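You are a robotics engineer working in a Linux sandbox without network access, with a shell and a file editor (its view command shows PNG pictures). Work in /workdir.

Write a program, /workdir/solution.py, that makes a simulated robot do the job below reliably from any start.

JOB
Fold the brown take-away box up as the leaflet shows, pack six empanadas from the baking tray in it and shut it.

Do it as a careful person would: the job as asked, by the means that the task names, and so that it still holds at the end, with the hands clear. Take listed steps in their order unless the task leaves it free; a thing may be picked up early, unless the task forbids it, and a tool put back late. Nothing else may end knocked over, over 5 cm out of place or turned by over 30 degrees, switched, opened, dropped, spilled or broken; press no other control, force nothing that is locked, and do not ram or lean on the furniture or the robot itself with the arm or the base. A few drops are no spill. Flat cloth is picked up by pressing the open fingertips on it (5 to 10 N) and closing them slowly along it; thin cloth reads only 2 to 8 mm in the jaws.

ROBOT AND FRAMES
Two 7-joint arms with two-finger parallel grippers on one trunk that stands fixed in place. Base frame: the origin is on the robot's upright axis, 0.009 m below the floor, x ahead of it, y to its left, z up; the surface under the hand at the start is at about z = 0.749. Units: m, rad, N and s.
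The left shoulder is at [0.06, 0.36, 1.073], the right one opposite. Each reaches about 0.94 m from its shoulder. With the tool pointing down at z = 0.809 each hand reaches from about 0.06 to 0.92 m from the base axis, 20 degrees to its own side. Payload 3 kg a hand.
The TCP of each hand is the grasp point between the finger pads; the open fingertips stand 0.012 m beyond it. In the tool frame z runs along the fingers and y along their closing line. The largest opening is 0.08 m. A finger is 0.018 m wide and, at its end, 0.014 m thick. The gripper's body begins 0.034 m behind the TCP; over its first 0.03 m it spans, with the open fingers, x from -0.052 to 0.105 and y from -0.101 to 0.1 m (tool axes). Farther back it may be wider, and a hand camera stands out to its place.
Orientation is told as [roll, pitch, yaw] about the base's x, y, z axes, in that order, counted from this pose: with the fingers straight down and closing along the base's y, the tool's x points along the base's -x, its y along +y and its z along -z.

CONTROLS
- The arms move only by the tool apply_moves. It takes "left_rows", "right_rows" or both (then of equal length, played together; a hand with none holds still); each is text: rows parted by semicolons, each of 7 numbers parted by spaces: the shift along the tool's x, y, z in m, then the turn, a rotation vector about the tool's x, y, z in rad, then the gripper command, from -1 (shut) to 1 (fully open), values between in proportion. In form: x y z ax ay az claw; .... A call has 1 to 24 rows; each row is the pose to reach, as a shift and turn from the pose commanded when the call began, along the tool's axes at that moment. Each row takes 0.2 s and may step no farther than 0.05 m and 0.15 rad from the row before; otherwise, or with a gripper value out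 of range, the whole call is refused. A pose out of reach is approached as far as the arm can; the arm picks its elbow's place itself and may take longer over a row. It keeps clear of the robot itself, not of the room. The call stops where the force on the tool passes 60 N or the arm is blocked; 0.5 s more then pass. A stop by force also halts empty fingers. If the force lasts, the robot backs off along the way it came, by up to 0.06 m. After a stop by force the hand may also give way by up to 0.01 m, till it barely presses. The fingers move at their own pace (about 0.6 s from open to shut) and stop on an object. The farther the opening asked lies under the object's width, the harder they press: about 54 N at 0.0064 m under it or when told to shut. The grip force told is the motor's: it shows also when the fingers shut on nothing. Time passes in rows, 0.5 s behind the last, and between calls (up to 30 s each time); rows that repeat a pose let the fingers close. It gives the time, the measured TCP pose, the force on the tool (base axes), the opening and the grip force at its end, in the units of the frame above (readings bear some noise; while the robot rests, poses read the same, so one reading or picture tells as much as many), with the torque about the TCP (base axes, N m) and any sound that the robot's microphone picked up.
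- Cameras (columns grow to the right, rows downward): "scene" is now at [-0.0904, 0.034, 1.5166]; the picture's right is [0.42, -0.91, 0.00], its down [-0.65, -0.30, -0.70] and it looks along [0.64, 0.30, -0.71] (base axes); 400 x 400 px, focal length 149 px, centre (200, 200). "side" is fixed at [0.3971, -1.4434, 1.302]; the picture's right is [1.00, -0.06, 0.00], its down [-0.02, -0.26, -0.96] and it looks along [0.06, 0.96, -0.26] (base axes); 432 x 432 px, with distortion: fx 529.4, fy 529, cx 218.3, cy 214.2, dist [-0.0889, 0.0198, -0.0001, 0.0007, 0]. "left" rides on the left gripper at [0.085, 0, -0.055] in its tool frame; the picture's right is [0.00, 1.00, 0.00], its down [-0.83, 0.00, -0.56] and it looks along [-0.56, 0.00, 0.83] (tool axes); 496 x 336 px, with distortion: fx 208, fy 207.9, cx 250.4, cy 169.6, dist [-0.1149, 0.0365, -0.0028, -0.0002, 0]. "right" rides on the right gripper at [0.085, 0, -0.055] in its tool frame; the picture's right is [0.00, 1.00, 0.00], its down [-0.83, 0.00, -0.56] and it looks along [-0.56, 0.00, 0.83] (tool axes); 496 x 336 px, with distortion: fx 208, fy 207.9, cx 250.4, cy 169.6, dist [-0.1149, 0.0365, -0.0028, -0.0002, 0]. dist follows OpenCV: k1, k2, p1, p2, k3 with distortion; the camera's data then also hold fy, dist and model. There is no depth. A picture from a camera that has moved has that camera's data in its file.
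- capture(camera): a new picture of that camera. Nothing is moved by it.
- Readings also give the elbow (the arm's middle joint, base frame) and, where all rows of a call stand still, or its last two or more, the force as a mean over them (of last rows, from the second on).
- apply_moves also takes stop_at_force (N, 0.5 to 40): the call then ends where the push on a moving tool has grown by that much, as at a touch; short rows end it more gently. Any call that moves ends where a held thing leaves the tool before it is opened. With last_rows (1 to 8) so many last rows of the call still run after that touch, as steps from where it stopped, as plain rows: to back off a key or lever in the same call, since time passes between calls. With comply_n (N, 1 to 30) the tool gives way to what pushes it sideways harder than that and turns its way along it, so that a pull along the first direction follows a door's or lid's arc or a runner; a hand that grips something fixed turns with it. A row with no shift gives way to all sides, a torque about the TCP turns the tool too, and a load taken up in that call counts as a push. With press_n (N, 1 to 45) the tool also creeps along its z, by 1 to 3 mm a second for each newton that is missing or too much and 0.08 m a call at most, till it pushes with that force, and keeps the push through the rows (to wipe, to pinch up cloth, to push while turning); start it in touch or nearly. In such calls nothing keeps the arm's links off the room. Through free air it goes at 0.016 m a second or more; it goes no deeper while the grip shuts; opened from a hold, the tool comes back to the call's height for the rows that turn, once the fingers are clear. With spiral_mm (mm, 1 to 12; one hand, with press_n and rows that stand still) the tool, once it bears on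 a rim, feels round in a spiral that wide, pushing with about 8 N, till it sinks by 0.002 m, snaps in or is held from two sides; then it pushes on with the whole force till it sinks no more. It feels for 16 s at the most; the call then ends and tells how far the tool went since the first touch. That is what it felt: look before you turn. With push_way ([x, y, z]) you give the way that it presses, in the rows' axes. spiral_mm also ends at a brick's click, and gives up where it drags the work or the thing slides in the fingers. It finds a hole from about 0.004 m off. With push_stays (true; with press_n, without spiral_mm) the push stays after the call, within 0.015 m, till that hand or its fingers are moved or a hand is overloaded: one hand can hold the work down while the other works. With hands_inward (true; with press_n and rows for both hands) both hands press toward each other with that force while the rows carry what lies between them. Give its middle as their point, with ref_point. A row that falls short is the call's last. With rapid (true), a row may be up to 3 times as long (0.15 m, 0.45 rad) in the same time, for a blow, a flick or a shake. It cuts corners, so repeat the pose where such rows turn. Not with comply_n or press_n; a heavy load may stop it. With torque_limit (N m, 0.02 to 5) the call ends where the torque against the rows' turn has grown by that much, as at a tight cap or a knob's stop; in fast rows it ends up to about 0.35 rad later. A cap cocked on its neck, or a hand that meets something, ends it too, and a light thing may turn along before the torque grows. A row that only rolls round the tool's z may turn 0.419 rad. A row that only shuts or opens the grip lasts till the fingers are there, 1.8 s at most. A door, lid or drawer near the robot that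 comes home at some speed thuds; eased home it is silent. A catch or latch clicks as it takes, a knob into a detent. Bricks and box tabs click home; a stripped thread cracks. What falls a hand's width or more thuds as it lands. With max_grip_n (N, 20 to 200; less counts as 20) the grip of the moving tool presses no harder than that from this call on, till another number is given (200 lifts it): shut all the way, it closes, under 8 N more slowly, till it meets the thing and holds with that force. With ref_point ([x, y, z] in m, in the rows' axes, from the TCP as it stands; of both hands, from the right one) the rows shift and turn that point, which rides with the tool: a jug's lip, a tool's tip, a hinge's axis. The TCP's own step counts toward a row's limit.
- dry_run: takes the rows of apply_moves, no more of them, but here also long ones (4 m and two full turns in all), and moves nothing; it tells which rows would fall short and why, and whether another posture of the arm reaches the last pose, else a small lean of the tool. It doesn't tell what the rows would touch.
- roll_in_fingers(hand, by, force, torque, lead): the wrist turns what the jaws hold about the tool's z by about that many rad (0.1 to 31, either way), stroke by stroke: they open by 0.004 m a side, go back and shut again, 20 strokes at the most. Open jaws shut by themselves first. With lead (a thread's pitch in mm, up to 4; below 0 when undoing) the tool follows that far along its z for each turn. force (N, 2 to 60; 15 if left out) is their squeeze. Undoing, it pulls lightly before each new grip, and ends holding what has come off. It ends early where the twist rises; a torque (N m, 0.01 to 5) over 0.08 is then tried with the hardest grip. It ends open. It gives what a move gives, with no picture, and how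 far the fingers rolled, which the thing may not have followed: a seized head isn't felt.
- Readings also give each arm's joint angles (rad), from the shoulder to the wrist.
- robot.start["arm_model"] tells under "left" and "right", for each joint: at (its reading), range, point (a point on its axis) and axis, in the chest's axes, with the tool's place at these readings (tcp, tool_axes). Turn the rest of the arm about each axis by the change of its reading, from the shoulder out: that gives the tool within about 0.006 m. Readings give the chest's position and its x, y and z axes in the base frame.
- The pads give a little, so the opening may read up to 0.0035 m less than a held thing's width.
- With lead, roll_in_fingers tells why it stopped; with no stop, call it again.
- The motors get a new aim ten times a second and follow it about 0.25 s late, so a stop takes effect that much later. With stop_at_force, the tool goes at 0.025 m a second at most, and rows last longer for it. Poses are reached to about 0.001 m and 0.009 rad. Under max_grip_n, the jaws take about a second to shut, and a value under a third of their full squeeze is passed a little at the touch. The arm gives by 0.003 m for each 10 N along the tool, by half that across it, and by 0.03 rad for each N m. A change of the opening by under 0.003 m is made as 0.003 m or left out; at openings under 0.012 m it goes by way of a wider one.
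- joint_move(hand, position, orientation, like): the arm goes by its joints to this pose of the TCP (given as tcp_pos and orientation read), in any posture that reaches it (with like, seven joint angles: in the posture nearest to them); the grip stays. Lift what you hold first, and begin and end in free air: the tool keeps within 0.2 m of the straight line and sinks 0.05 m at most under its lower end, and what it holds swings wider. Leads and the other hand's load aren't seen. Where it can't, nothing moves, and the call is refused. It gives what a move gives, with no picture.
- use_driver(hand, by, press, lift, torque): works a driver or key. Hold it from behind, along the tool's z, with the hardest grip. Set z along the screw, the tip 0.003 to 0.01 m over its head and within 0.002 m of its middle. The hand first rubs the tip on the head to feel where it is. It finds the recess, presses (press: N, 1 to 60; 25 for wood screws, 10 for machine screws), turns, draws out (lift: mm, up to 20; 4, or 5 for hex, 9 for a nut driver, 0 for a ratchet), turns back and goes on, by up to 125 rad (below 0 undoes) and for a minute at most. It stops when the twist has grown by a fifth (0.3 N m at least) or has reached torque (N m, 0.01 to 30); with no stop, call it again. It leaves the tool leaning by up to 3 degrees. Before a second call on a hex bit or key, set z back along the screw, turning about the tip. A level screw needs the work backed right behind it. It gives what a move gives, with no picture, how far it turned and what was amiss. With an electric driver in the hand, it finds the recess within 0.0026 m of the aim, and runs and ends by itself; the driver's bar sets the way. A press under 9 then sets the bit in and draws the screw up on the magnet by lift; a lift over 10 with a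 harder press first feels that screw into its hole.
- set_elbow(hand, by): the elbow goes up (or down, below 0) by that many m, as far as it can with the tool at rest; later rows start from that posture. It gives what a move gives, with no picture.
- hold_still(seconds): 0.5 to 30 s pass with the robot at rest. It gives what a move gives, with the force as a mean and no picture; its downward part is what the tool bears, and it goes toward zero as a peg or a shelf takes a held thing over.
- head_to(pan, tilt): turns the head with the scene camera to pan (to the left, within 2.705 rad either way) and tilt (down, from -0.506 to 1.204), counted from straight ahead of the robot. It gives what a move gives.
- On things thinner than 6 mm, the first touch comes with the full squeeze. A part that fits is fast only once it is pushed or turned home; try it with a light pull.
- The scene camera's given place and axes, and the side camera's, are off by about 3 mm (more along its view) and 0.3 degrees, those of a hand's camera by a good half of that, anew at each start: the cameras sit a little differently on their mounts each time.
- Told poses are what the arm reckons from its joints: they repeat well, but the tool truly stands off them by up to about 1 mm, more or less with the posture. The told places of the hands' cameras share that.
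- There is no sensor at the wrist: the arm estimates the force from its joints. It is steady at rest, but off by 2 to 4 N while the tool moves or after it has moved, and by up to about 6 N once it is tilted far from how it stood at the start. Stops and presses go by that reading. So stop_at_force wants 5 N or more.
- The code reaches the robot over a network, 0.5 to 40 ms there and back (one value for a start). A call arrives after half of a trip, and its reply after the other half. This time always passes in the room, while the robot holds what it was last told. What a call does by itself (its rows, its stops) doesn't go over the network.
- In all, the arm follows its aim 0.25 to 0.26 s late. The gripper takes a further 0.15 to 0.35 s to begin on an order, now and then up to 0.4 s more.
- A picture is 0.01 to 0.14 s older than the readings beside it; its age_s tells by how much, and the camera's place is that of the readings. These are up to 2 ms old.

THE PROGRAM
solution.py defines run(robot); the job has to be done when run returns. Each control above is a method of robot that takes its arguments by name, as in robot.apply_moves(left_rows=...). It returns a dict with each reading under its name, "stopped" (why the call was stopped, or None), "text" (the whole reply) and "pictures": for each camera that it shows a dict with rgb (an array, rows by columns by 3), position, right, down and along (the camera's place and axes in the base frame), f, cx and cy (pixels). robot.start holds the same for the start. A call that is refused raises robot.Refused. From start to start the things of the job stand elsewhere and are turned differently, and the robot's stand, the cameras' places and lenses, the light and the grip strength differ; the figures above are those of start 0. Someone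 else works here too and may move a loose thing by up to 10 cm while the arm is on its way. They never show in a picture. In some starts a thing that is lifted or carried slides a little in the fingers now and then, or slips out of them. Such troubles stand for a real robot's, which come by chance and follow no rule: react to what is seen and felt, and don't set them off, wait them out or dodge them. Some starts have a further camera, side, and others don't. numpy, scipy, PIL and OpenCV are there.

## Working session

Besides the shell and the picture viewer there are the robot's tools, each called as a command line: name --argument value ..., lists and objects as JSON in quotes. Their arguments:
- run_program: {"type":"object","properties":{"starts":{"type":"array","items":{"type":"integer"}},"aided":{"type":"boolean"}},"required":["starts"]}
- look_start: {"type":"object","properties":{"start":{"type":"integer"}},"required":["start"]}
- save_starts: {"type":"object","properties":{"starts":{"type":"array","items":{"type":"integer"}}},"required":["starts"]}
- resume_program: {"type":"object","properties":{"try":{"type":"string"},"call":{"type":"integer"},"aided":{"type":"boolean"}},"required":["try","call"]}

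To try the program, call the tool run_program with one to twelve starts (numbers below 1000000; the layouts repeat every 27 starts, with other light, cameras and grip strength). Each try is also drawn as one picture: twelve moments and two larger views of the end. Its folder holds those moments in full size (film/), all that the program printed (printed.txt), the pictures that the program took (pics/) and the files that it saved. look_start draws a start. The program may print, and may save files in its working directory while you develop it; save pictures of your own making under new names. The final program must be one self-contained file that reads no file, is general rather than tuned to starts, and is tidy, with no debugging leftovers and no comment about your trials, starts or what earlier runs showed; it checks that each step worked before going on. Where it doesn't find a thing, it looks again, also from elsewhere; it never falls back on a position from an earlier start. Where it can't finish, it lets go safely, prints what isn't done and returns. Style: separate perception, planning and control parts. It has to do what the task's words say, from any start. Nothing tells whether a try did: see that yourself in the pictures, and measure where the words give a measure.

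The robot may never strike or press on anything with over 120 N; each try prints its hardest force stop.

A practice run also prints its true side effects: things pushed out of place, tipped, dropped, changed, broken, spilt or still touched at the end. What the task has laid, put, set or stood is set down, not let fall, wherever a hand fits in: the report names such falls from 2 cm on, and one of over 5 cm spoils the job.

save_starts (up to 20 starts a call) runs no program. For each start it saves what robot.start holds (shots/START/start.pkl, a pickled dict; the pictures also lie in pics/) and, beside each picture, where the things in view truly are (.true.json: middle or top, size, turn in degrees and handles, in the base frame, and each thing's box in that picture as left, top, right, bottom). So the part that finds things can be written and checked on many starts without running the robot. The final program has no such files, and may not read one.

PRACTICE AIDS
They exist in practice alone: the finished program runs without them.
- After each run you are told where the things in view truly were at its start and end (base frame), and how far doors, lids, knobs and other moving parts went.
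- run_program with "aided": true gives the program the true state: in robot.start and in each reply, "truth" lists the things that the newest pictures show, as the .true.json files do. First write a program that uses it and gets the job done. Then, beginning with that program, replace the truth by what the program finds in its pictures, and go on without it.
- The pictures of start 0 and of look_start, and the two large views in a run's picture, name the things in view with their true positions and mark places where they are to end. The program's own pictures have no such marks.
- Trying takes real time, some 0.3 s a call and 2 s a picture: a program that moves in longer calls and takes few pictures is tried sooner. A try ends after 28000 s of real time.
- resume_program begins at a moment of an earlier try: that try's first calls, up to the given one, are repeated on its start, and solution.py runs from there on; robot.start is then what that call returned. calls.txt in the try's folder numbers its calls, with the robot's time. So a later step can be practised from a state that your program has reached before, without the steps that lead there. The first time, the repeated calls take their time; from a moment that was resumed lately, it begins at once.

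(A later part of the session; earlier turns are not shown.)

```bash
cd /workdir && cat src/s4_arms.py
```

```text
# ======================================================================
# Control: the arms
# ======================================================================

HOVER = 0.15    # height of the TCP over the table at which a hand travels and looks


class Arms:
    """Moves the hands through poses of the base frame and keeps the last readings."""

    def __init__(self, robot):
        self.robot = robot
        self.readings = robot.start
        self.clicks = 0
        self.aim = {hand: self.pose(hand) for hand in HANDS}
        self.idle_force = {hand: np.zeros(3) for hand in HANDS}

    def pose(self, hand):
        axes = Rotation.from_euler('xyz', self.readings[hand + '_orientation']).as_matrix() @ DOWN
        return Pose(np.array(self.readings[hand + '_tcp_pos']), axes, self.readings[hand + '_width'])

    def force(self, hand):
        return np.array(self.readings[hand + '_wrist_force']) - self.idle_force[hand]

    def grip(self, hand):
        return self.readings[hand + '_grip_force']

    def aim_here(self, hand):
        self.aim[hand] = self.pose(hand)._replace(width=self.aim[hand].width)

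    def settle(self, hand):
        """In free air: counts further moves from the measured pose, and forces from the present one."""
        self.aim_here(hand)
        self.idle_force[hand] += self.force(hand)

    def untwist(self, hand):
        """In free air: untwists the upper arm, which else swings the elbow out when the hand is drawn back."""
        pan, lift, twist, *others = self.readings[hand + '_joint angles']
        if abs(twist) > 0.3:
            with suppress(self.robot.Refused):
                self.take(self.robot.joint_move(
                    hand=hand, position=list(self.readings[hand + '_tcp_pos']),
                    orientation=list(self.readings[hand + '_orientation']),
                    like=[pan + twist * np.cos(lift), lift * np.cos(twist), 0.0, *others]))

    def wait(self, seconds):
        self.take(self.robot.hold_still(seconds=seconds))

    def take(self, reply):
        self.readings = reply
        self.clicks += sum(line.count('click') for line in reply['text'].splitlines() if 'heard' in line)

    def rows_through(self, hand, poses, step, swing):
        rows, last = [], self.aim[hand]
        for pose in poses:
            pose = Pose(*(old if new is None else new for old, new in zip(last, pose)))
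            shift, twist = pose.pos - last.pos, Rotation.from_matrix(last.axes.T @ pose.axes).as_rotvec()
            count = max(1, int(max(np.linalg.norm(shift) / step, np.linalg.norm(twist) / swing) + 0.99))
            rows += [Pose(last.pos + shift * k / count,
                          last.axes @ Rotation.from_rotvec(twist * k / count).as_matrix(), pose.width)
                     for k in range(1, count + 1)]
            last = pose
        return rows

    def move(self, hand, poses, step=0.045, swing=0.14, **options):
        """Goes through the poses; it gives False where stop_at_force ended the move early."""
        return self.move_together({hand: poses}, step, swing, **options)

    def rows_text(self, hand, rows):
        aim = self.aim[hand]
        return ';'.join(' '.join('%.5f' % value for value in (
            *(row.pos - aim.pos) @ aim.axes, *Rotation.from_matrix(aim.axes.T @ row.axes).as_rotvec(),
            np.clip(2 * row.width / OPEN - 1, -1, 1))) for row in rows)

    def move_together(self, paths, step=0.045, swing=0.14, **options):
        while any(paths.values()):
            paths = {hand: self.rows_through(hand, poses, step, swing) for hand, poses in paths.items()}
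            count = min(24, max(map(len, paths.values())))
            batches = {hand: (rows + (rows[-1:] or [self.aim[hand]]) * count)[:count] for hand, rows in paths.items()}
            texts = {hand + '_rows': self.rows_text(hand, rows) for hand, rows in batches.items()}
            self.take(self.robot.apply_moves(**texts, **options))
            stopped = self.readings['stopped'] or ''
            if 'out of reach' in self.readings['text']:
                stopped = 'a hand fell short of its aim'
            for hand, rows in batches.items():
                self.aim[hand] = rows[-1]
                if stopped:
                    self.aim_here(hand)
            if 'as much as was asked' in stopped:
                return False
            if 'left the tool' in stopped:
                row = re.search(r'row (\d+)', stopped)
                count = max(0, int(row.group(1)) - 1) if row else 0
            elif stopped:
                raise Trouble(stopped)
            paths = {hand: rows[count:] for hand, rows in paths.items()}
        return True


class Bench:
    """The robot at the table: what it knows of the box, and moves in the box's frame."""

    def __init__(self, robot):
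        self.robot = robot
        self.arms = Arms(robot)
        self.eyes = Eyes(robot, self.arms)
        self.box = self.planner = None
        self.resting = set()
        self.steps_left = []

    def survey(self):
        """Finds the blank, the table's height and edges, the tray and what else stands about."""
        for _ in range(3):
            first = [self.eyes.view(camera) for camera in (*HANDS, 'scene')]
            self.box = find_blank(first, TABLE_GUESS)
            self.planner = Planner(self.robot.start, self.box)
            for hand in ('right', 'left'):
                self.travel(hand, self.planner.survey_pose(hand, self.box))
            views = [self.eyes.view(hand) for hand in HANDS]
            self.box, agreement = fit_box(find_blank(views, TABLE_GUESS), views,
                                          {**POSE_SPREADS, 'z': 0.02, 'scale': 0.02})
            if abs(self.box['scale'] - 1) < 0.015:    # too little to be told from a change of height
                self.box, agreement = fit_box(self.box.changed({'scale': 1.0}), views, {**POSE_SPREADS, 'z': 0.02})
            if agreement > AGREED:
                useful = [view for view in first[:2] if likeness(self.box, [view]) >= 0]
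                self.planner.learn(Room(views + useful, self.box))
                return
        raise Trouble('the flat box is not found')

    def look(self, hands, unsure=None, earlier=()):
        """Finds the box afresh from where the hands are, or else from over the table's edge."""
        box, agreement = track_box(self.box, [*earlier, *map(self.eyes.view, hands)], unsure or {})
        if agreement >= AGREED:
            self.box = box
            return
        here = self.arms.aim[hands[0]]
        self.look_around(hands[:1], unsure)
        self.travel(hands[0], here)

    def glance(self, hand):
        """Finds the box afresh if the hand sees it well from where it is."""
        box, agreement = track_box(self.box, [self.eyes.view(hand)], {})
        if agreement >= AGREED:
            self.box = box

    def look_around(self, hands=HANDS, unsure=None):
        """Takes hands back to where they overlook the table and finds the box from there."""
        for hand in hands:
            self.travel(hand, self.planner.lookout_pose(hand, self.box))
        box, agreement = track_box(self.box, [self.eyes.view(hand) for hand in HANDS], unsure or {})
        if agreement < AGREED - 0.15:
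            raise Trouble('the box is lost from sight')
        self.box = box

    def in_base(self, pose):
        return Pose(None if pose.pos is None else self.box.to_base(pose.pos),
                    None if pose.axes is None else self.box.axes @ pose.axes, pose.width)

    def in_box(self, pose):
        return Pose(self.box.from_base(pose.pos), self.box.axes.T @ pose.axes, pose.width)

    def excess(self, hand, force):
        """By how much the force on a hand differs from that of pressing straight down so hard."""
        return self.arms.force(hand) @ self.box.axes - (0, 0, force)

    def go(self, hand, *poses, **options):
        return self.arms.move(hand, [self.in_base(pose) for pose in poses], **options)

    def go_together(self, paths, **options):
        self.arms.move_together({hand: list(map(self.in_base, poses)) for hand, poses in paths.items()}, **options)

    def upright(self, hand, point, yaw):
        """Axes in the box's frame with the fingers down at this yaw, or half a turn on if that is easier."""
        place = self.box.to_base(point)
        return about_z(min(yaw, yaw + 180, key=lambda option: self.planner.wrist_yaw(
            hand, place, option + self.box['yaw'])[1])) @ DOWN

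    def travel(self, hand, goal, **options):
        """Rises, then crosses to a pose of the base frame in free air, turning the wrist the way it can."""
        self.resting.discard(hand)
        here = self.arms.aim[hand]
        top = vec(*here.pos[:2], max(here.pos[2], min(goal.pos[2], self.box['z'] + HOVER)))
        yaws = [self.planner.wrist_yaw(hand, pose.pos, heading(pose.axes[:, 1]) - 90)[0] for pose in (here, goal)]
        poses = [Pose(top), goal]
        if abs(yaws[1] - yaws[0]) > 120:
            poses.insert(1, Pose((top + goal.pos) / 2, about_z(np.mean(yaws)) @ DOWN))
        self.arms.move(hand, poses, **options)
        self.arms.untwist(hand)
        self.arms.settle(hand)

    def hover(self, hand, point, axes, width=OPEN, height=HOVER):
        self.travel(hand, self.in_base(Pose(vec(*point[:2], height), axes, width)))

    def rest(self, hand):
        if hand not in self.resting:
            self.travel(hand, self.planner.rest_pose(hand, self.box))
            self.resting.add(hand)

    def let_go(self, hand, width=OPEN):
        """Takes the load off a hand, opens it and lifts it clear."""
        here = self.arms.pose(hand)
        eased = here.pos + (0, 0, 0.003)
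        top = vec(*here.pos[:2], max(eased[2], self.box['z'] + HOVER))
        self.arms.move(hand, [Pose(eased, here.axes)] * 3 + [Pose(width=width)] * 5 + [Pose(top)], 0.02)
        self.arms.settle(hand)
```

```bash
cd /workdir && cat src/s6_pack.py; cat src/s8_job.py
```

```text
# ======================================================================
# Control: packing
# ======================================================================

GRIP_HEIGHT = 0.0025    # of the fingertips over an empanada's underside
LOWEST_IN_BOX = 0.0105  # of the fingertips, with the hand's body just over the walls
OVER_PASTRY = 0.075     # of the fingertips of a hand that looks at an empanada
OVER_TRAY, OVER_WALL = 0.039, 0.067     # of the fingertips that carry an empanada
TRAY_RIM = 0.009        # of the tray's rim
GATE_Y = FRONT_Y + 0.07     # where a carried empanada rises to cross the front wall


class Packer:
    """Lays the empanadas in the box, one by one, without denting them."""

    def __init__(self, bench):
        self.bench, self.arms, self.planner = bench, bench.arms, bench.planner
        self.hand = bench.planner.hand_at['tray']
        self.length, self.width = 0.092, 0.046
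        self.failed = []    # where an empanada was not got

    def seen_inside(self):
        """Looks into the box; it gives the empanadas there, in the box's frame."""
        bench = self.bench
        bench.hover(self.hand, (-0.005, 0), DOWN, height=0.19)
        bench.look([self.hand])
        seen = [Pastry(bench.box.from_base(pastry.middle), pastry.yaw - bench.box['yaw'], self.length, self.width)
                for pastry in find_pastries(bench.eyes.view(self.hand), bench.box)]
        return [pastry for pastry in seen if np.abs(pastry.middle).max() < SIDE_X]

    def seen_outside(self):
        box, room = self.bench.box, self.planner.room
        return [pastry for pastry in find_pastries(self.bench.eyes.view(self.hand), box)
                if np.abs(box.from_base(pastry.middle)).max() > SIDE_X + 0.01
                and min(room.on_table(pastry.middle), room.from_tall(pastry.middle[None])[0]) > 0]

    def find_next(self):
        """Looks over the tray, then all round it, for the empanada that is easiest to take."""
        planner, hand, room = self.planner, self.hand, self.planner.room
        shoulder = planner.shoulders[hand]
        for aside, back, height in ((0, 0.08, 0.24), (0, 0.1, 0.36), (-15, 0.0, 0.3), (-35, 0.1, 0.36)):
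            axes = about_z(heading(room.tray - shoulder) + aside * (1 if hand == 'left' else -1))
            spot = shoulder + axes[:, 0] * np.clip(planner.stretch(hand, room.tray) - back, 0.38, 0.66)
            spot = vec(*room.off_wall(spot, 0.17)[:2], self.bench.box['z'] + height)
            self.bench.travel(hand, Pose(spot, axes @ DOWN, OPEN))
            seen = self.seen_outside()
            if seen:
                return min(seen, key=lambda pastry: self.difficulty(pastry, seen)), seen
        return None, []

    def failures(self, pastry):
        return sum(np.linalg.norm(spot - pastry.middle) < 0.02 for spot in self.failed)

    def difficulty(self, pastry, seen):
        grasp = plan_grasp(self.planner, self.hand, pastry, seen)
        return (self.planner.stretch(self.hand, pastry.middle) + 20 * np.linalg.norm(way_in(pastry, seen))
                + 2 * (not grasp.plain) + 100 * grasp.missed + self.failures(pastry))

    def look_closely(self, pastry, seen):
        """Goes over an empanada, following it if it has moved; it gives it and all that are seen from there."""
        bench = self.bench
        for _ in range(4):
            aimed, grasp = pastry.middle, plan_grasp(self.planner, self.hand, pastry, seen)
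            over = vec(*self.planner.room.off_wall(grasp.middle, 0.13)[:2], bench.box['z'] + OVER_PASTRY)
            bench.travel(self.hand, fingertips_at(over, grasp.axes, OPEN), max_grip_n=200)
            seen = self.seen_outside()
            pastry = min(seen, key=lambda option: np.linalg.norm(option.middle - aimed), default=None)
            if pastry is None or np.linalg.norm(pastry.middle - aimed) < 0.01:
                break
        return pastry, seen

    def pick(self, pastry, seen):
        """Grips an empanada just firmly enough; tells whether it is held so that it can be carried."""
        bench, arms, hand = self.bench, self.arms, self.hand

        def at(point, height, width=None):
            return fingertips_at((*point[:2], bench.box['z'] + height), grasp.axes, width)

        pastry, seen = self.look_closely(pastry, seen)
        if pastry is None or not (0.07 < pastry.length < 0.115 and 0.033 < pastry.width < 0.06):
            return False
        self.width = (pastry.width + pastry.length / 2) / 2
        self.length = 2 * self.width
        grasp = plan_grasp(self.planner, hand, pastry, seen)
        if grasp.missed > 0.008:
            return False
        entry = grasp.middle + way_in(pastry, seen) * grasp.plain
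        opening = opening_for(pastry._replace(width=self.width), grasp.middle, heading(grasp.axes[:, 0]))
        arms.move(hand, [at(self.planner.room.off_wall(entry, 0.13), OVER_PASTRY, opening)] * 2)
        arms.move(hand, [at(entry, OVER_PASTRY), at(entry, 0.032)], 0.02)
        arms.move(hand, [at(entry, -0.004)], 0.002, stop_at_force=6)
        floor = (arms.pose(hand).pos + grasp.axes[:, 2] * TIP)[2] - bench.box['z']
        ground = floor - HALF_FINGER * abs(grasp.axes[2, 0])
        if ground > TRAY_RIM + 0.004:
            return False
        on_rim = ground > TRAY_RIM - 0.0015
        height = floor + (0.001 if on_rim else GRIP_HEIGHT)
        arms.move(hand, [at(entry, height), at(grasp.middle, height)], 0.004)
        if not self.close_gently():
            return False
        if on_rim or not grasp.plain:
            arms.move(hand, [at(grasp.middle + plan_drag(self.planner, hand, pastry, seen), height + 0.001)], 0.005)
            return False
        return True

    def jog(self, change):
        self.arms.move(self.hand, [Pose(width=self.arms.pose(self.hand).width + change)] * 4)

    def close_gently(self):
        """Feels for the empanada a millimetre at a time.

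        The jaws' least step is 3 mm, and they squeeze hard once the opening asked lies under
        the thing's width. So each touch is made by asking for 2.1 mm, which they round up.
        """
        self.jog(-0.005)
        for _ in np.arange(0.75 * self.width, self.arms.pose(self.hand).width, 0.001):
            self.jog(-0.0021)
            if self.arms.grip(self.hand) > 1.7:
                return True
            self.jog(0.005)
            self.jog(-0.003)
        return False

    def place(self, slot):
        """Carries the empanada low, lifts it over the wall and sets it down; tells whether it got there."""
        bench, arms, hand = self.bench, self.arms, self.hand
        here = bench.in_box(arms.aim[hand]).pos
        gate = vec(slot[0], GATE_Y, 0)
        low = OVER_TRAY if here[1] > gate[1] else OVER_WALL

        def at(point, height):
            return fingertips_at((*point[:2], height), DOWN)

        bench.go(hand, Pose(vec(*here[:2], low + TIP)), step=0.01)
        bench.go(hand, at(gate, low), at(gate, OVER_WALL), at(slot, OVER_WALL), step=0.02, swing=0.1)
        if arms.grip(hand) < 0.7:
            return False
        box, agreement = track_box(bench.box, [bench.eyes.view(hand)], {})
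        if agreement > AGREED - 0.15 and np.linalg.norm(box.to_base(slot) - bench.box.to_base(slot)) > 0.007:
            bench.box = box
        bench.go(hand, at(slot, OVER_WALL), at(slot, 0.03), step=0.01)
        bench.go(hand, at(slot, LOWEST_IN_BOX), step=0.002, stop_at_force=6)
        self.jog(0.005)
        bench.go(hand, at(slot, 0.08), step=0.015)
        return True

    def spread(self, slot, packed):
        """Pushes the empanadas next to a slot aside with the backs of the fingers."""
        bench, hand = self.bench, self.hand

        def at(y, z, width):
            return fingertips_at((slot[0], y, z), DOWN, width)

        gap = max(slot[1] + np.arange(-0.02, 0.021, 0.002), key=lambda y: finger_room(packed, vec(slot[0], y, 0), 0, 0))
        bench.go(hand, at(gap, 0.06, 0), *[Pose()] * 4, at(gap, 0.03, 0))
        if bench.go(hand, at(gap, LOWEST_IN_BOX, 0), step=0.002, stop_at_force=6):
            path = np.linspace((gap, 0), (slot[1], self.width + 0.009), 9)[2:]
            bench.go(hand, *[at(y, LOWEST_IN_BOX, width) for y, width in path for _ in range(2)], *[Pose()] * 4)
            bench.go(hand, *[Pose(width=self.width - 0.01)] * 4)
        bench.go(hand, at(slot[1], 0.08, None), step=0.015)

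    def give_up(self):
        """Sets down what the hand may still hold, and opens it no wider than needed."""
        arms, hand = self.arms, self.hand
        pos, axes, width = arms.pose(hand)
        height = (pos + axes[:, 2] * TIP)[2] - self.bench.box['z']
        if arms.grip(hand) > 0.7 and height > 0.018:
            arms.move(hand, [Pose(pos - (0, 0, height - 0.007))], 0.002, stop_at_force=6)
        self.bench.let_go(hand, min(width + 0.009, OPEN))

    def pack(self):
        bench = self.bench
        bench.rest(OTHER[self.hand])
        laid = 0
        for _ in range(3 * PORTION):
            packed = self.seen_inside()
            if min(laid, len(packed)) >= PORTION:
                return
            slot = next_slot(packed, self.length)
            if len(packed) < PORTION and min(finger_room(packed, slot, 0, width) for width in (0, self.width)) < 0.002:
                self.spread(slot, packed)
                packed = self.seen_inside()
            pastry, seen = self.find_next()
            if pastry is None or self.failures(pastry) > 2:
                break
            with suppress(Trouble):
                if self.pick(pastry, seen) and self.place(next_slot(packed, self.length)):
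                    laid += 1
                    continue
            self.failed.append(pastry.middle)
            self.give_up()
        if max(laid, len(packed)) < PORTION:
            raise Trouble('only %d empanadas are in the box' % max(laid, len(packed)))


# ======================================================================
# The job
# ======================================================================

Step = namedtuple('Step', 'key words action loose')     # loose: the creases that it moves, with their ranges
ATTEMPTS = 3


def job_steps(bench):
    """The leaflet's steps in their order, with the packing before the lid is shut."""
    def crease(name, words, length, enough, farthest):
        return Step(name, words, lambda: Crease(bench, name, length).fold(enough, farthest), {name: (0, 110)})

    def ears(sy, words):
        return Step(('ears', sy), words, lambda: fold_ears(bench, sy), loose_ears(sy))

    sides = sorted((-1, 1), key=lambda sx: bench.planner.shortfall(('side', sx), bench.box.place[None], 0.004)[0])
    return [
        *(crease(('side', sx), 'fold a side up', WALL, 72, 138) for sx in sides),
        ears(1, 'fold the front ears in'),
        ears(-1, 'fold the back ears in'),
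        crease('top', 'crease the inner wall', INNER_WALL, 55, 120),
        Step('front', 'lock the front wall', lambda: close_front_wall(bench), {'front': (0, 92), 'inner': (0, 96)}),
        *(crease(('wing', sx), 'fold a wing of the lid up', WING, 48, 102) for sx in sides),
        crease('flap', 'fold the flap of the lid up', FLAP, 74, 140),
        Step('pack', 'pack the empanadas', lambda: Packer(bench).pack(), {}),
        Step('lid', 'shut the lid', lambda: Lid(bench).shut(), LOOSE_LID),
    ]


def free_hands(bench):
    """Lets go of everything and takes both hands out of the way, as far as that can be done."""
    for action, hand in product((bench.let_go, bench.rest), HANDS):
        try:
            action(hand)
        except (Trouble, bench.robot.Refused) as trouble:
            print('The %s hand could not be taken away: %s' % (hand, trouble))


def do_step(bench, step):
    """Does a step; after a mishap it lets go, looks at the box again and tries anew."""
    for attempt in range(ATTEMPTS):
        try:
            if attempt:
                free_hands(bench)
                bench.look_around(HANDS, step.loose)
            make_room(bench)
            step.action()
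            return
        except Trouble as trouble:
            if attempt == ATTEMPTS - 1:
                raise
            print('Trying again to %s: %s' % (step.words, trouble))


def run(robot):
    bench = Bench(robot)
    steps = [Step(None, 'find, fold, pack and shut the box', None, {})]
    try:
        bench.survey()
        steps = job_steps(bench)
        while steps:
            bench.steps_left = [step.key for step in steps]
            do_step(bench, steps[0])
            steps.pop(0)
        print('The box is folded, packed with six empanadas and shut.')
    except (Trouble, robot.Refused) as trouble:
        if bench.steps_left:
            free_hands(bench)
        print('Stopped: %s. Not done: %s.' % (trouble, '; '.join(step.words for step in steps)))
```

```bash
cd /workdir && cat tools/g.sh tools/f.sh tools/l.sh; cat src/dev.py src/x.py; cat tools/ed.py
```

```text
#!/bin/bash
# g.sh run from to : very compact lines
tools/f.sh $1 $2 $3 200 | sed -E 's/^#([0-9]+) ([a-z_]{3})[a-z_]*:[0-9]+ [lr]\[/\1\2[/; s/ y-?[0-9]+//; s/ +$//; s/ J .*//' | grep -v 'ang\[\|let\[\|lea\[' 
#!/bin/bash
# f.sh run_start from to
awk -F'[# ]' -v a=$2 -v b=$3 '$2>=a&&$2<=b' /workdir/runs/$1/full.txt | grep -v ' ! ' | sed -E 's/ +/ /g; s/\[ /[/g' | cut -c1-${4:-130}
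#!/bin/bash
# l.sh n : compact logs of the last n runs
for d in $(ls -d /workdir/runs/*|tail -$1); do echo "--- $(basename $d)"; python - $d <<'PY'
import sys,re
o=''
for l in open(sys.argv[1]+'/log.txt'):
    l=l.rstrip(); m=re.match(r'#\d+ (?:look|around) +([\d. ]*?) *(?:d\[ *(-?\d+) +(-?\d+) +(-?\d+)\] y(-?\d+))?(?: ([A-Za-z].*))?$',l)
    if m and float((m[1] or '1').split()[-1])>0.75 and all(abs(int(m[i] or 0))<=4 for i in (2,3,4,5)):
        for n,a,b in re.findall(r'(\S+) (-?\d+)\((-?\d+)\)',m[6] or ''):
            if n=='inn' or n[0]=='S' and int(a)>87 and 'fro' in l or n[0]=='E' and abs(int(a)-int(b))<8: continue
            o+=' %s'%a if abs(int(a)-int(b))<6 or n=='top' else ' %s:%s(%s)'%(n,a,b)
    elif ' == ' in l: o+=' |'+re.sub(r"[ ()']|== | t\d+ real\d+" if 'end' not in l else '== ','',l.replace('== ','').split(' t')[0] if 'end' not in l else l)
    elif 'left the tool' in l: o+='~'
    elif 'click, click' in l: o+=' CLICK'+l.split()[0]
    elif re.match(r'#\d+ in ',l): a,b=(x.count('(') for x in l.split('T:')); o+=' in%d'%a+('(%d)'%b if a!=b else '')
    elif 'pick True' in l: o+='+'
    elif 'slid to' in l: o+=' slid'+re.sub(r'(\.\d\d)\d*',r'\1',re.sub(r' +',' ',l.split('slid to')[1].split('miss')[0]))
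    elif 'passed its limit' in l and ' ! ' in l: o+=' !%s:%s:%sN'%(l.split()[0],l.split()[2],re.search(r'limit at (\d+)',l)[1])
    elif 'survey' in l: o+=re.sub(r' +',' ',l.split('{')[0].split('scale')[1])
    elif ' > ' in l: o+=' '+re.sub(r' \w+[-+]?=',' ',l.split(' > ')[1][10:])+';'
    else: o+='\n'+l[:170]
print(o.strip())
PY
tail -4 $d/printed.txt|cut -c1-200; done

# ---------------------------------------------------------------- development only
import pickle, time, sys, traceback
np.set_printoptions(precision=4,suppress=True,linewidth=200)
TN={'right side':('side',-1),'left side':('side',1),'back wall':'back','front wall':'front','wall top':'top','inner wall':'inner','lid':'lid','lid flap':'flap','right lid wing':('wing',-1),'left lid wing':('wing',1),
'right back ear':('ear',-1,-1),'left back ear':('ear',1,-1),'right front ear':('ear',-1,1),'left front ear':('ear',1,1)}
def SN(n): return n[:3] if isinstance(n,str) else n[0][0].upper()+''.join('-+'[x>0] for x in n[1:])
LOG=open('log.txt','w'); FULL=open('full.txt','w'); NC=[0]; G={'truth':[],'ang':{},'T0':time.time(),'hard':''}
def P(*a):
    for f in (LOG,FULL): print('#%d'%NC[0],*a,file=f,flush=True)
def tstr(all=False):
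    b=G.get('bench'); o=[]
    for t in G['truth']:
        if t['name']=='brown take-away box' and b and b.box:
            v='d%s y%.0f%s'%(np.round(b.box.from_base(t['centre'])*1e3-[0,0,1]).astype(int),wrap(t['yaw']+180-b.box['yaw']),' t%d'%t['tilt'] if t['tilt'] else '')
            if all or G.get('v')!=v: o.append(v)
            G['v']=v
        n=TN.get(t['name'][20:])
        if n:
            if abs(G['ang'].get(n,0)-t['now'])>0.6: o.append('%s=%.0f'%(SN(n),t['now'])); G['ang'][n]=t['now']
    return ' '.join(o)
class Count:
    def __init__(s,r): s.r=r; s.start=r.start; s.Refused=r.Refused
    def __getattr__(s,k):
        def f(**kw):
            NC[0]+=1; r=getattr(s.r,k)(**kw); G['truth']=r.get('truth',[]); b=G.get('bench')
            if k=='capture': G['pic']=r['pictures'][kw['camera']]
            if k in('apply_moves','hold_still','joint_move') and b and b.box:
                h=G['h']=kw['hand'] if 'hand' in kw else 'left' if 'left_rows' in kw else 'right' if 'right_rows' in kw else G.get('h','left')
                fr=[x for x in traceback.extract_stack() if x.name not in('f','move','move_together','go_together','go','wait','<lambda>','wrapped','travel','hover')][-1]
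                A=b.box.axes.T@Rotation.from_euler('xyz',r[h+'_orientation']).as_matrix()@DOWN
                print('#%d %s:%d %s%s t%.1f F%s w%.1f/%.1f g%.0f'%(NC[0],fr.name[:9],fr.lineno,h[0],np.round(b.box.from_base(r[h+'_tcp_pos'])*1e3).astype(int),np.degrees(np.arcsin(A[2,1])),np.round((r[h+'_wrist_force']-b.arms.idle_force[h])@b.box.axes).astype(int),r[h+'_width']*1e3,(float(kw.get(h+'_rows','-1').split()[-1])+1)*40,r[h+'_grip_force']),tstr(),'J',' '.join('%.1f'%q for q in r[h+'_joint angles']),'e%.2f'%(b.planner.room.from_wall(np.array(r[h+'_elbow'])) if b.planner and b.planner.room else 9),file=FULL,flush=True)
                L=r['text'].split('\n'); hard=' '.join(l for l in L if 'hardest' in l)
                ex=[l[:150] for l in L if any(w in l for w in('heard','out of reach','leant')) or 'stopped' in l and 'as was asked' not in l]+[hard]*(hard!=G['hard']); G['hard']=hard
                if ex: P('!',fr.name,fr.lineno,*[e.replace('(the readings are from after the stop)','').replace('the commanded pose is now the measured one','').replace('the force on the tool','F') for e in ex])
            return r
        return f
def after(cls,name,fn):
    old=getattr(cls,name) if cls else globals()[name]
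    def wrapped(*a,**k):
        try: r=old(*a,**k)
        except Trouble as e: P('TROUBLE in',name,str(e)[:60]); raise
        fn(r,*a,**k); return r
    setattr(cls,name,wrapped) if cls else globals().__setitem__(name,wrapped)
def _view(v,s,cam):
    b=G['bench']; v.n=NC[0]
    pickle.dump(dict(pic={**G['pic'],'rgb':cv2.imencode('.png',G['pic']['rgb'])[1]},cam=cam,position=v.position,white=np.median(s.whites[cam][:4]) if cam in HANDS else None,poses={h:tuple(s.arms.pose(h)) for h in HANDS},truth=G['truth'],box=b.box and b.box.state),open('view%04d.pkl'%NC[0],'wb')); tstr()
after(Eyes,'view',_view)
def _track(r,box,views,unsure): G['ag']=G.get('ag','')+' %.2f'%r[1]
after(None,'track_box',_track)
def _look(r,s,hands=(),unsure=None,earlier=()):
    t=tstr(True); o=[]
    for n in PANELS:
        a=G['ang'].get(n,0); e=s.box[n]-a
        if n in (unsure or {}) or G['truth'] and abs(e)>10 and abs(e-G.get(('e',n),0))>8: o.append('%s %.0f(%.0f)'%(SN(n),s.box[n],a)); G['e',n]=e
    P('look%s'%G.pop('ag',''),t,*o)
after(Bench,'look',_look)
after(Bench,'look_around',lambda r,s,*a:P('around',G.pop('ag',''),tstr(True)))
_print=print
def print(*a,**k): _print(*a,**k) if k else P('SAY',*[str(x)[:140] for x in a])
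after(Bench,'survey',lambda r,s:P('survey',s.box.origin,'yaw%.0f scale %.4f'%(s.box['yaw'],s.box['scale']),tstr(True),{h:len(m) for h,m in s.eyes.mounts.items()}))
after(None,'slide_box',lambda r,b,w:P('slid to',w[-1].origin[:2],'%.0f'%w[-1]['yaw'],'miss',np.round((b.box.origin-w[-1].origin)[:2]*1e3),'%.1f'%(b.box['yaw']-w[-1]['yaw'])))
def mark(b,tag):
    P('==',tag,'t%.0f real%.0f'%(b.arms.readings['time'],time.time()-G['T0']))
    pickle.dump(dict(box=b.box.state,room={**b.planner.room.__dict__,'grid':(b.planner.room.grid.points.mean((0,1)),)},hand_at=b.planner.hand_at,whites=b.eyes.whites,mounts=b.eyes.mounts,aim={h:tuple(p) for h,p in b.arms.aim.items()},idle=b.arms.idle_force,resting=b.resting,shoulders=b.planner.shoulders,tag=tag),open('state%04d.pkl'%NC[0],'wb'))
def begin(robot):
    b=G['bench']=Bench(Count(robot))
    if STATE:
        import zlib,base64
        NC[0],s=pickle.loads(zlib.decompress(base64.b85decode(STATE))); b.box=Box(s['box']); b.planner=Planner.__new__(Planner); b.planner.hand_at=s['hand_at']; b.planner.shoulders=s['shoulders']
        r=b.planner.room=Room.__new__(Room); r.__dict__.update(s['room']); r.grid=Grid(r.grid[0],0.9,0.005)
        for k in ('tray_distance','tall_distance'): setattr(r,k,signed_distance(getattr(r,k),0.005))
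        b.planner.learn(r)
        b.eyes.whites,b.eyes.mounts,b.arms.aim,b.arms.idle_force,b.resting=s['whites'],s['mounts'],{h:Pose(*p) for h,p in s['aim'].items()},s['idle'],s['resting']; G['tag']=s['tag']
    else: b.survey()
    return b
def emp():
    b=G['bench']; return ' '.join('(%d,%d,%d y%d%s)'%(*np.round(b.box.from_base(t['centre'])*1e3),wrap(t['yaw']-b.box['yaw']),' t%d'%t['tilt'] if t['tilt']>2 else '') for t in G['truth'] if t['name']=='empanada' and b.box.from_base(t['centre'])[1]<0.2)
def held():
    b=G['bench']; p=b.arms.pose('left'); E=[t for t in G['truth'] if t['name']=='empanada']
    if not E: return 'none'
    t=min(E,key=lambda t:np.linalg.norm(t['centre']-p.pos)); return '%s t%d'%(np.round((t['centre']-p.pos)@p.axes*1e3).astype(int),t['tilt'])
after(Packer,'seen_inside',lambda r,s:P('in',' '.join('(%d,%d y%d)'%(*np.round(p.middle[:2]*1e3),wrap(2*p.yaw)/2) for p in r),'T:',emp()))
after(Packer,'pick',lambda r,s,p,seen:P('pick',r,'r%.2f W%.1f w%.1f g%.1f z%.1f'%(s.planner.stretch(s.hand,p.middle),s.width*1e3,s.arms.pose(s.hand).width*1e3,s.arms.grip(s.hand),(s.arms.pose(s.hand).pos[2]-TIP-s.bench.box['z'])*1e3)))
after(Packer,'place',lambda r,s,p:r or P('place FAILED'))
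def _glance(r,s,h):
    a=G.pop('ag',''); t=tstr(True)
    if float(a.split()[-1])<0.8: P('glance',a,t)
after(Bench,'glance',_glance)
def _ang(*names): return ' '.join('%s=%.0f'%(SN(n),G['ang'].get(n,0)) for n in names)
for _n in ('tuck_wings','tuck_flap','check'):
    after(Lid,_n,lambda r,s,*a,_n=_n:P('>',_n[-5:],'spot%d,%d'%tuple(np.round(np.array(s.spot)*1e3)),_ang('back','lid',('wing',-1),('wing',1),'flap')))
def run(robot):
    b=begin(robot); steps=job_steps(b)
    if STATE: steps=steps[[s.key for s in steps].index(G['tag']):]
    try:
        while steps:
            b.steps_left=[s.key for s in steps]; mark(b,steps[0].key)
            if steps[0].key==UNTIL: break
            do_step(b,steps.pop(0))
    except Trouble as e: P('END',e); free_hands(b)
    P('== end t%.0f real%.0f'%(b.arms.readings['time'],time.time()-G['T0']))
UNTIL=None
def sub(f,a,b):
    import glob
    f=glob.glob('/workdir/src/'+f+'*')[0]; s=open(f).read(); assert s.count(a)==1,(f,a,s.count(a)); open(f,'w').write(s.replace(a,b))
def between(f,a,b,new):
    """replaces from the start of a up to (not including) b"""
    import glob
    f=glob.glob('/workdir/src/'+f+'*')[0]; s=open(f).read(); assert s.count(a)==1,(f,a,s.count(a)); i=s.index(a); j=s.index(b,i+1) if b else len(s); open(f,'w').write(s[:i]+new+s[j:])
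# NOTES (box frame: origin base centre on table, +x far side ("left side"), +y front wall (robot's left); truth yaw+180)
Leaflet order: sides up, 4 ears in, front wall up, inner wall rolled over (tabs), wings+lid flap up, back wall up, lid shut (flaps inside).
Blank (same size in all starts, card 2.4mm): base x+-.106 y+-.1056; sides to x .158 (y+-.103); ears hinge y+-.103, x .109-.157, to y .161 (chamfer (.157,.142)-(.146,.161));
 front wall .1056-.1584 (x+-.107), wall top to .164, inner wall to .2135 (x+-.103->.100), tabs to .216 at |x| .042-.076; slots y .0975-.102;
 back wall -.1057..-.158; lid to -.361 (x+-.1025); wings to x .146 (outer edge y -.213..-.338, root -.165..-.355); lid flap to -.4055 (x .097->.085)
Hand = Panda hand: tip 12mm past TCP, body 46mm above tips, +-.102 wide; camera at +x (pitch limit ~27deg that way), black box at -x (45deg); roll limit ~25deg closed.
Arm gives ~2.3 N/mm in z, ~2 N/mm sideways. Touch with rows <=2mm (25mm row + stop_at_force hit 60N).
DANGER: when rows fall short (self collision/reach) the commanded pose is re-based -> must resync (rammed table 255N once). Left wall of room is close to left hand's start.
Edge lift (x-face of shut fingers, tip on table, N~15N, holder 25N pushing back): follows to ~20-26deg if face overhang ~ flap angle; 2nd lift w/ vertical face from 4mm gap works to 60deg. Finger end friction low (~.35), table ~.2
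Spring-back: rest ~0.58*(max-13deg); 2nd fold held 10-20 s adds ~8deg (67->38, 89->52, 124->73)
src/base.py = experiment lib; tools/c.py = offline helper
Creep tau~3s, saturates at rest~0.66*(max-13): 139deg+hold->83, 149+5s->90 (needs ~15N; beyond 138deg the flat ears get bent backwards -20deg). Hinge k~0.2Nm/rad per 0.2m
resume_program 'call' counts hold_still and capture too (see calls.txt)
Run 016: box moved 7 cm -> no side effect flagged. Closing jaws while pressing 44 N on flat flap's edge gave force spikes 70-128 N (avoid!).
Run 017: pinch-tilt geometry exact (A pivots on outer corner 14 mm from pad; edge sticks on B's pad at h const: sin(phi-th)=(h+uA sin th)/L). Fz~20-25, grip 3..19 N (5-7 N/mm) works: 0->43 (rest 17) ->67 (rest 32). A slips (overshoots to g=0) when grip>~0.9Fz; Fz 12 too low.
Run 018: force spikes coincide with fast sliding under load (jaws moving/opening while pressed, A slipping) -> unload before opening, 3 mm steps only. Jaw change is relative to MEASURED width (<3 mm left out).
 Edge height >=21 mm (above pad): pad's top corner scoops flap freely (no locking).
Run 019/020: src/e1.py Stroke.stick (0->50/55, rest 26-28) + Stroke.fold (->136, rest 79; th=clip(.6*(phi-25),th0,25)) work. First lift needs B really ON the table at squeeze (hover 0.5 mm fails).
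Run 022: e1.py ear() works (152->88); B must pass side's end wider (side may be 73deg; got 30 N). Pre-crease of inner wall goes all into H3 (141->82), H2 stays 1.
```

```bash
cd /workdir && cat src/s1_geometry.py; ls runs/081_start12 | head -30
```

```text
"""Fold a take-away box, pack six empanadas in it and shut it, with two arms.

Parts: geometry (frames, the hand, the box), perception, planning, control
(arms and skills) and the job. Lengths are in metres, angles in degrees.
"""
import re
from collections import namedtuple
from contextlib import suppress
from itertools import product

import cv2
import numpy as np
from scipy import ndimage
from scipy.optimize import least_squares
from scipy.spatial.transform import Rotation

# ======================================================================
# Geometry
# ======================================================================

HANDS = ('left', 'right')
OTHER = {'left': 'right', 'right': 'left'}
DOWN = np.diag([-1.0, 1.0, -1.0])   # tool axes: fingers down, closing along y
OPEN = 0.08                         # largest opening of the jaws
TIP = 0.012                         # fingertips beyond the TCP
FINGER = 0.014                      # a fingertip's thickness
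HALF_FINGER = 0.009                 # half of a finger's width
BODY = 0.0466                       # the hand's body behind the fingertips
PAD = 0.018                         # height of a finger's pad
TABLE_GUESS = 0.749                 # the told height of the table, till it is measured

Pose = namedtuple('Pose', 'pos axes width', defaults=(None, None, None))


class Trouble(Exception):
    """A step could not be done."""


def vec(*values):
    return np.array(values, float)


def sin(degrees):
    return np.sin(np.radians(degrees))


def cos(degrees):
    return np.cos(np.radians(degrees))


def wrap(degrees):
    return (degrees + 180.0) % 360.0 - 180.0


def heading(direction):
    return np.degrees(np.arctan2(direction[1], direction[0]))


def turn(axis, degrees):
    return Rotation.from_rotvec(np.radians(degrees) * np.asarray(axis, float)).as_matrix()


def about_x(degrees):
    return turn((1, 0, 0), degrees)


def about_z(degrees):
    return turn((0, 0, 1), degrees)


def fingertips_at(point, axes, width=None):
    return Pose(np.asarray(point, float) - axes[:, 2] * TIP, axes, width)


# The box's frame: origin on the table under the middle of its floor, +y toward
# the front wall, -y toward the lid. Panels are given as they lie in the blank.
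CARD = 0.0024
SIDE_X, FRONT_Y, EAR_Y, WING_X = 0.106, 0.1056, 0.103, 0.1025
WALL, LID, WING, FLAP = 0.0524, 0.203, 0.0435, 0.0445
TOP_Y, INNER_Y, INNER_WALL = 0.1584, 0.164, 0.0551
LID_Y = -FRONT_Y - WALL
FLAP_Y = LID_Y - LID

Panel = namedtuple('Panel', 'parent hinge outward outline')


def blank_panels():
    """The panels of the blank by name, each after the one that it hangs on."""
    def mirrored(*half):
        return list(half) + [(-x, y) for x, y in reversed(half)]

    panels = {
        'floor': Panel(None, None, None, mirrored((SIDE_X, -FRONT_Y), (SIDE_X, FRONT_Y))),
        'front': Panel('floor', (0, FRONT_Y), (0, 1), mirrored((0.107, FRONT_Y), (0.107, TOP_Y))),
        'top': Panel('front', (0, TOP_Y), (0, 1), mirrored((0.104, TOP_Y), (0.104, INNER_Y))),
        'inner': Panel('top', (0, INNER_Y), (0, 1), mirrored(
            (0.103, INNER_Y), (0.100, 0.2135), (0.076, 0.2135), (0.074, 0.2168),
            (0.044, 0.2168), (0.042, 0.2135))),
        'back': Panel('floor', (0, -FRONT_Y), (0, -1), mirrored((0.107, -FRONT_Y), (0.107, LID_Y))),
        'lid': Panel('back', (0, LID_Y), (0, -1), mirrored((WING_X, LID_Y), (WING_X, FLAP_Y))),
        'flap': Panel('lid', (0, FLAP_Y), (0, -1), mirrored((0.097, FLAP_Y), (0.085, FLAP_Y - FLAP))),
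    }
    for sx in (-1, 1):
        rim = SIDE_X + WALL
        panels['side', sx] = Panel('floor', (sx * SIDE_X, 0), (sx, 0), [
            (sx * x, y) for x, y in ((SIDE_X, -EAR_Y), (rim, -EAR_Y), (rim, EAR_Y), (SIDE_X, EAR_Y))])
        panels['wing', sx] = Panel('lid', (sx * WING_X, -0.275), (sx, 0), [
            (sx * x, y) for x, y in ((WING_X, -0.165), (0.114, -0.169), (0.131, -0.187),
                                     (0.146, -0.213), (0.146, -0.338), (WING_X, -0.355))])
        for sy in (-1, 1):
            panels['ear', sx, sy] = Panel(('side', sx), (0, sy * EAR_Y), (0, sy), [
                (sx * x, sy * y) for x, y in ((0.109, EAR_Y), (0.1565, EAR_Y), (0.1565, 0.143),
                                              (0.146, 0.1615), (0.109, 0.1615))])
    return panels


PANELS = blank_panels()
# The creases that can no longer move once the front wall is locked.
LOCKED = {'front': 89.7, 'top': 83.0, 'inner': 97.0, ('side', -1): 89.3, ('side', 1): 89.3,
          ('ear', -1, 1): 90.0, ('ear', 1, 1): 90.0}


def along_outline(outline, spacing):
    """Points all round a polygon, its corners among them."""
    corners = np.array(outline, float)
    points = []
    for a, b in zip(corners, np.roll(corners, -1, 0)):
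        count = int(np.ceil(np.linalg.norm(b - a) / spacing))
        points.extend(a + (b - a) * k / count for k in range(count))
    return np.array(points)


class Box:
    """Where the box is, how large it is and how far each crease is folded."""

    def __init__(self, state):
        self.state = {'scale': 1.0, 'locked': (), **dict.fromkeys(PANELS, 0.0), **state}
        self.origin = vec(self['x'], self['y'], self['z'])
        self.axes = about_z(self['yaw'])
        self.place = vec(self['x'], self['y'], self['yaw'])

    def __getitem__(self, name):
        return self.state[name]

    def changed(self, values):
        return Box({**self.state, **values})

    def to_base(self, points):
        return self.origin + self['scale'] * np.asarray(points, float) @ self.axes.T

    def from_base(self, points):
        return (np.asarray(points, float) - self.origin) @ self.axes / self['scale']

    def folds(self):
        """For each panel the turn and shift that take it from the blank to its place."""
        folds = {'floor': (np.eye(3), np.zeros(3))}
        for name, panel in PANELS.items():
            if panel.parent:
                axes, shift = folds[panel.parent]
                hinge = vec(*panel.hinge, CARD / 2)
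                own = axes @ turn((panel.outward[1], -panel.outward[0], 0), self[name])
                folds[name] = (own, shift + axes @ hinge - own @ hinge)
        return folds
calls.txt
film
film.png
full.txt
log.txt
pics
printed.txt
solution.py
state0008.pkl
state0142.pkl
state0291.pkl
state0325.pkl
state0351.pkl
state0513.pkl
state0552.pkl
state0679.pkl
state0820.pkl
state0955.pkl
view0001.pkl
view0002.pkl
view0003.pkl
view0007.pkl
view0008.pkl
view0011.pkl
view0013.pkl
view0056.pkl
view0059.pkl
view0122.pkl
view0125.pkl
view0140.pkl
```

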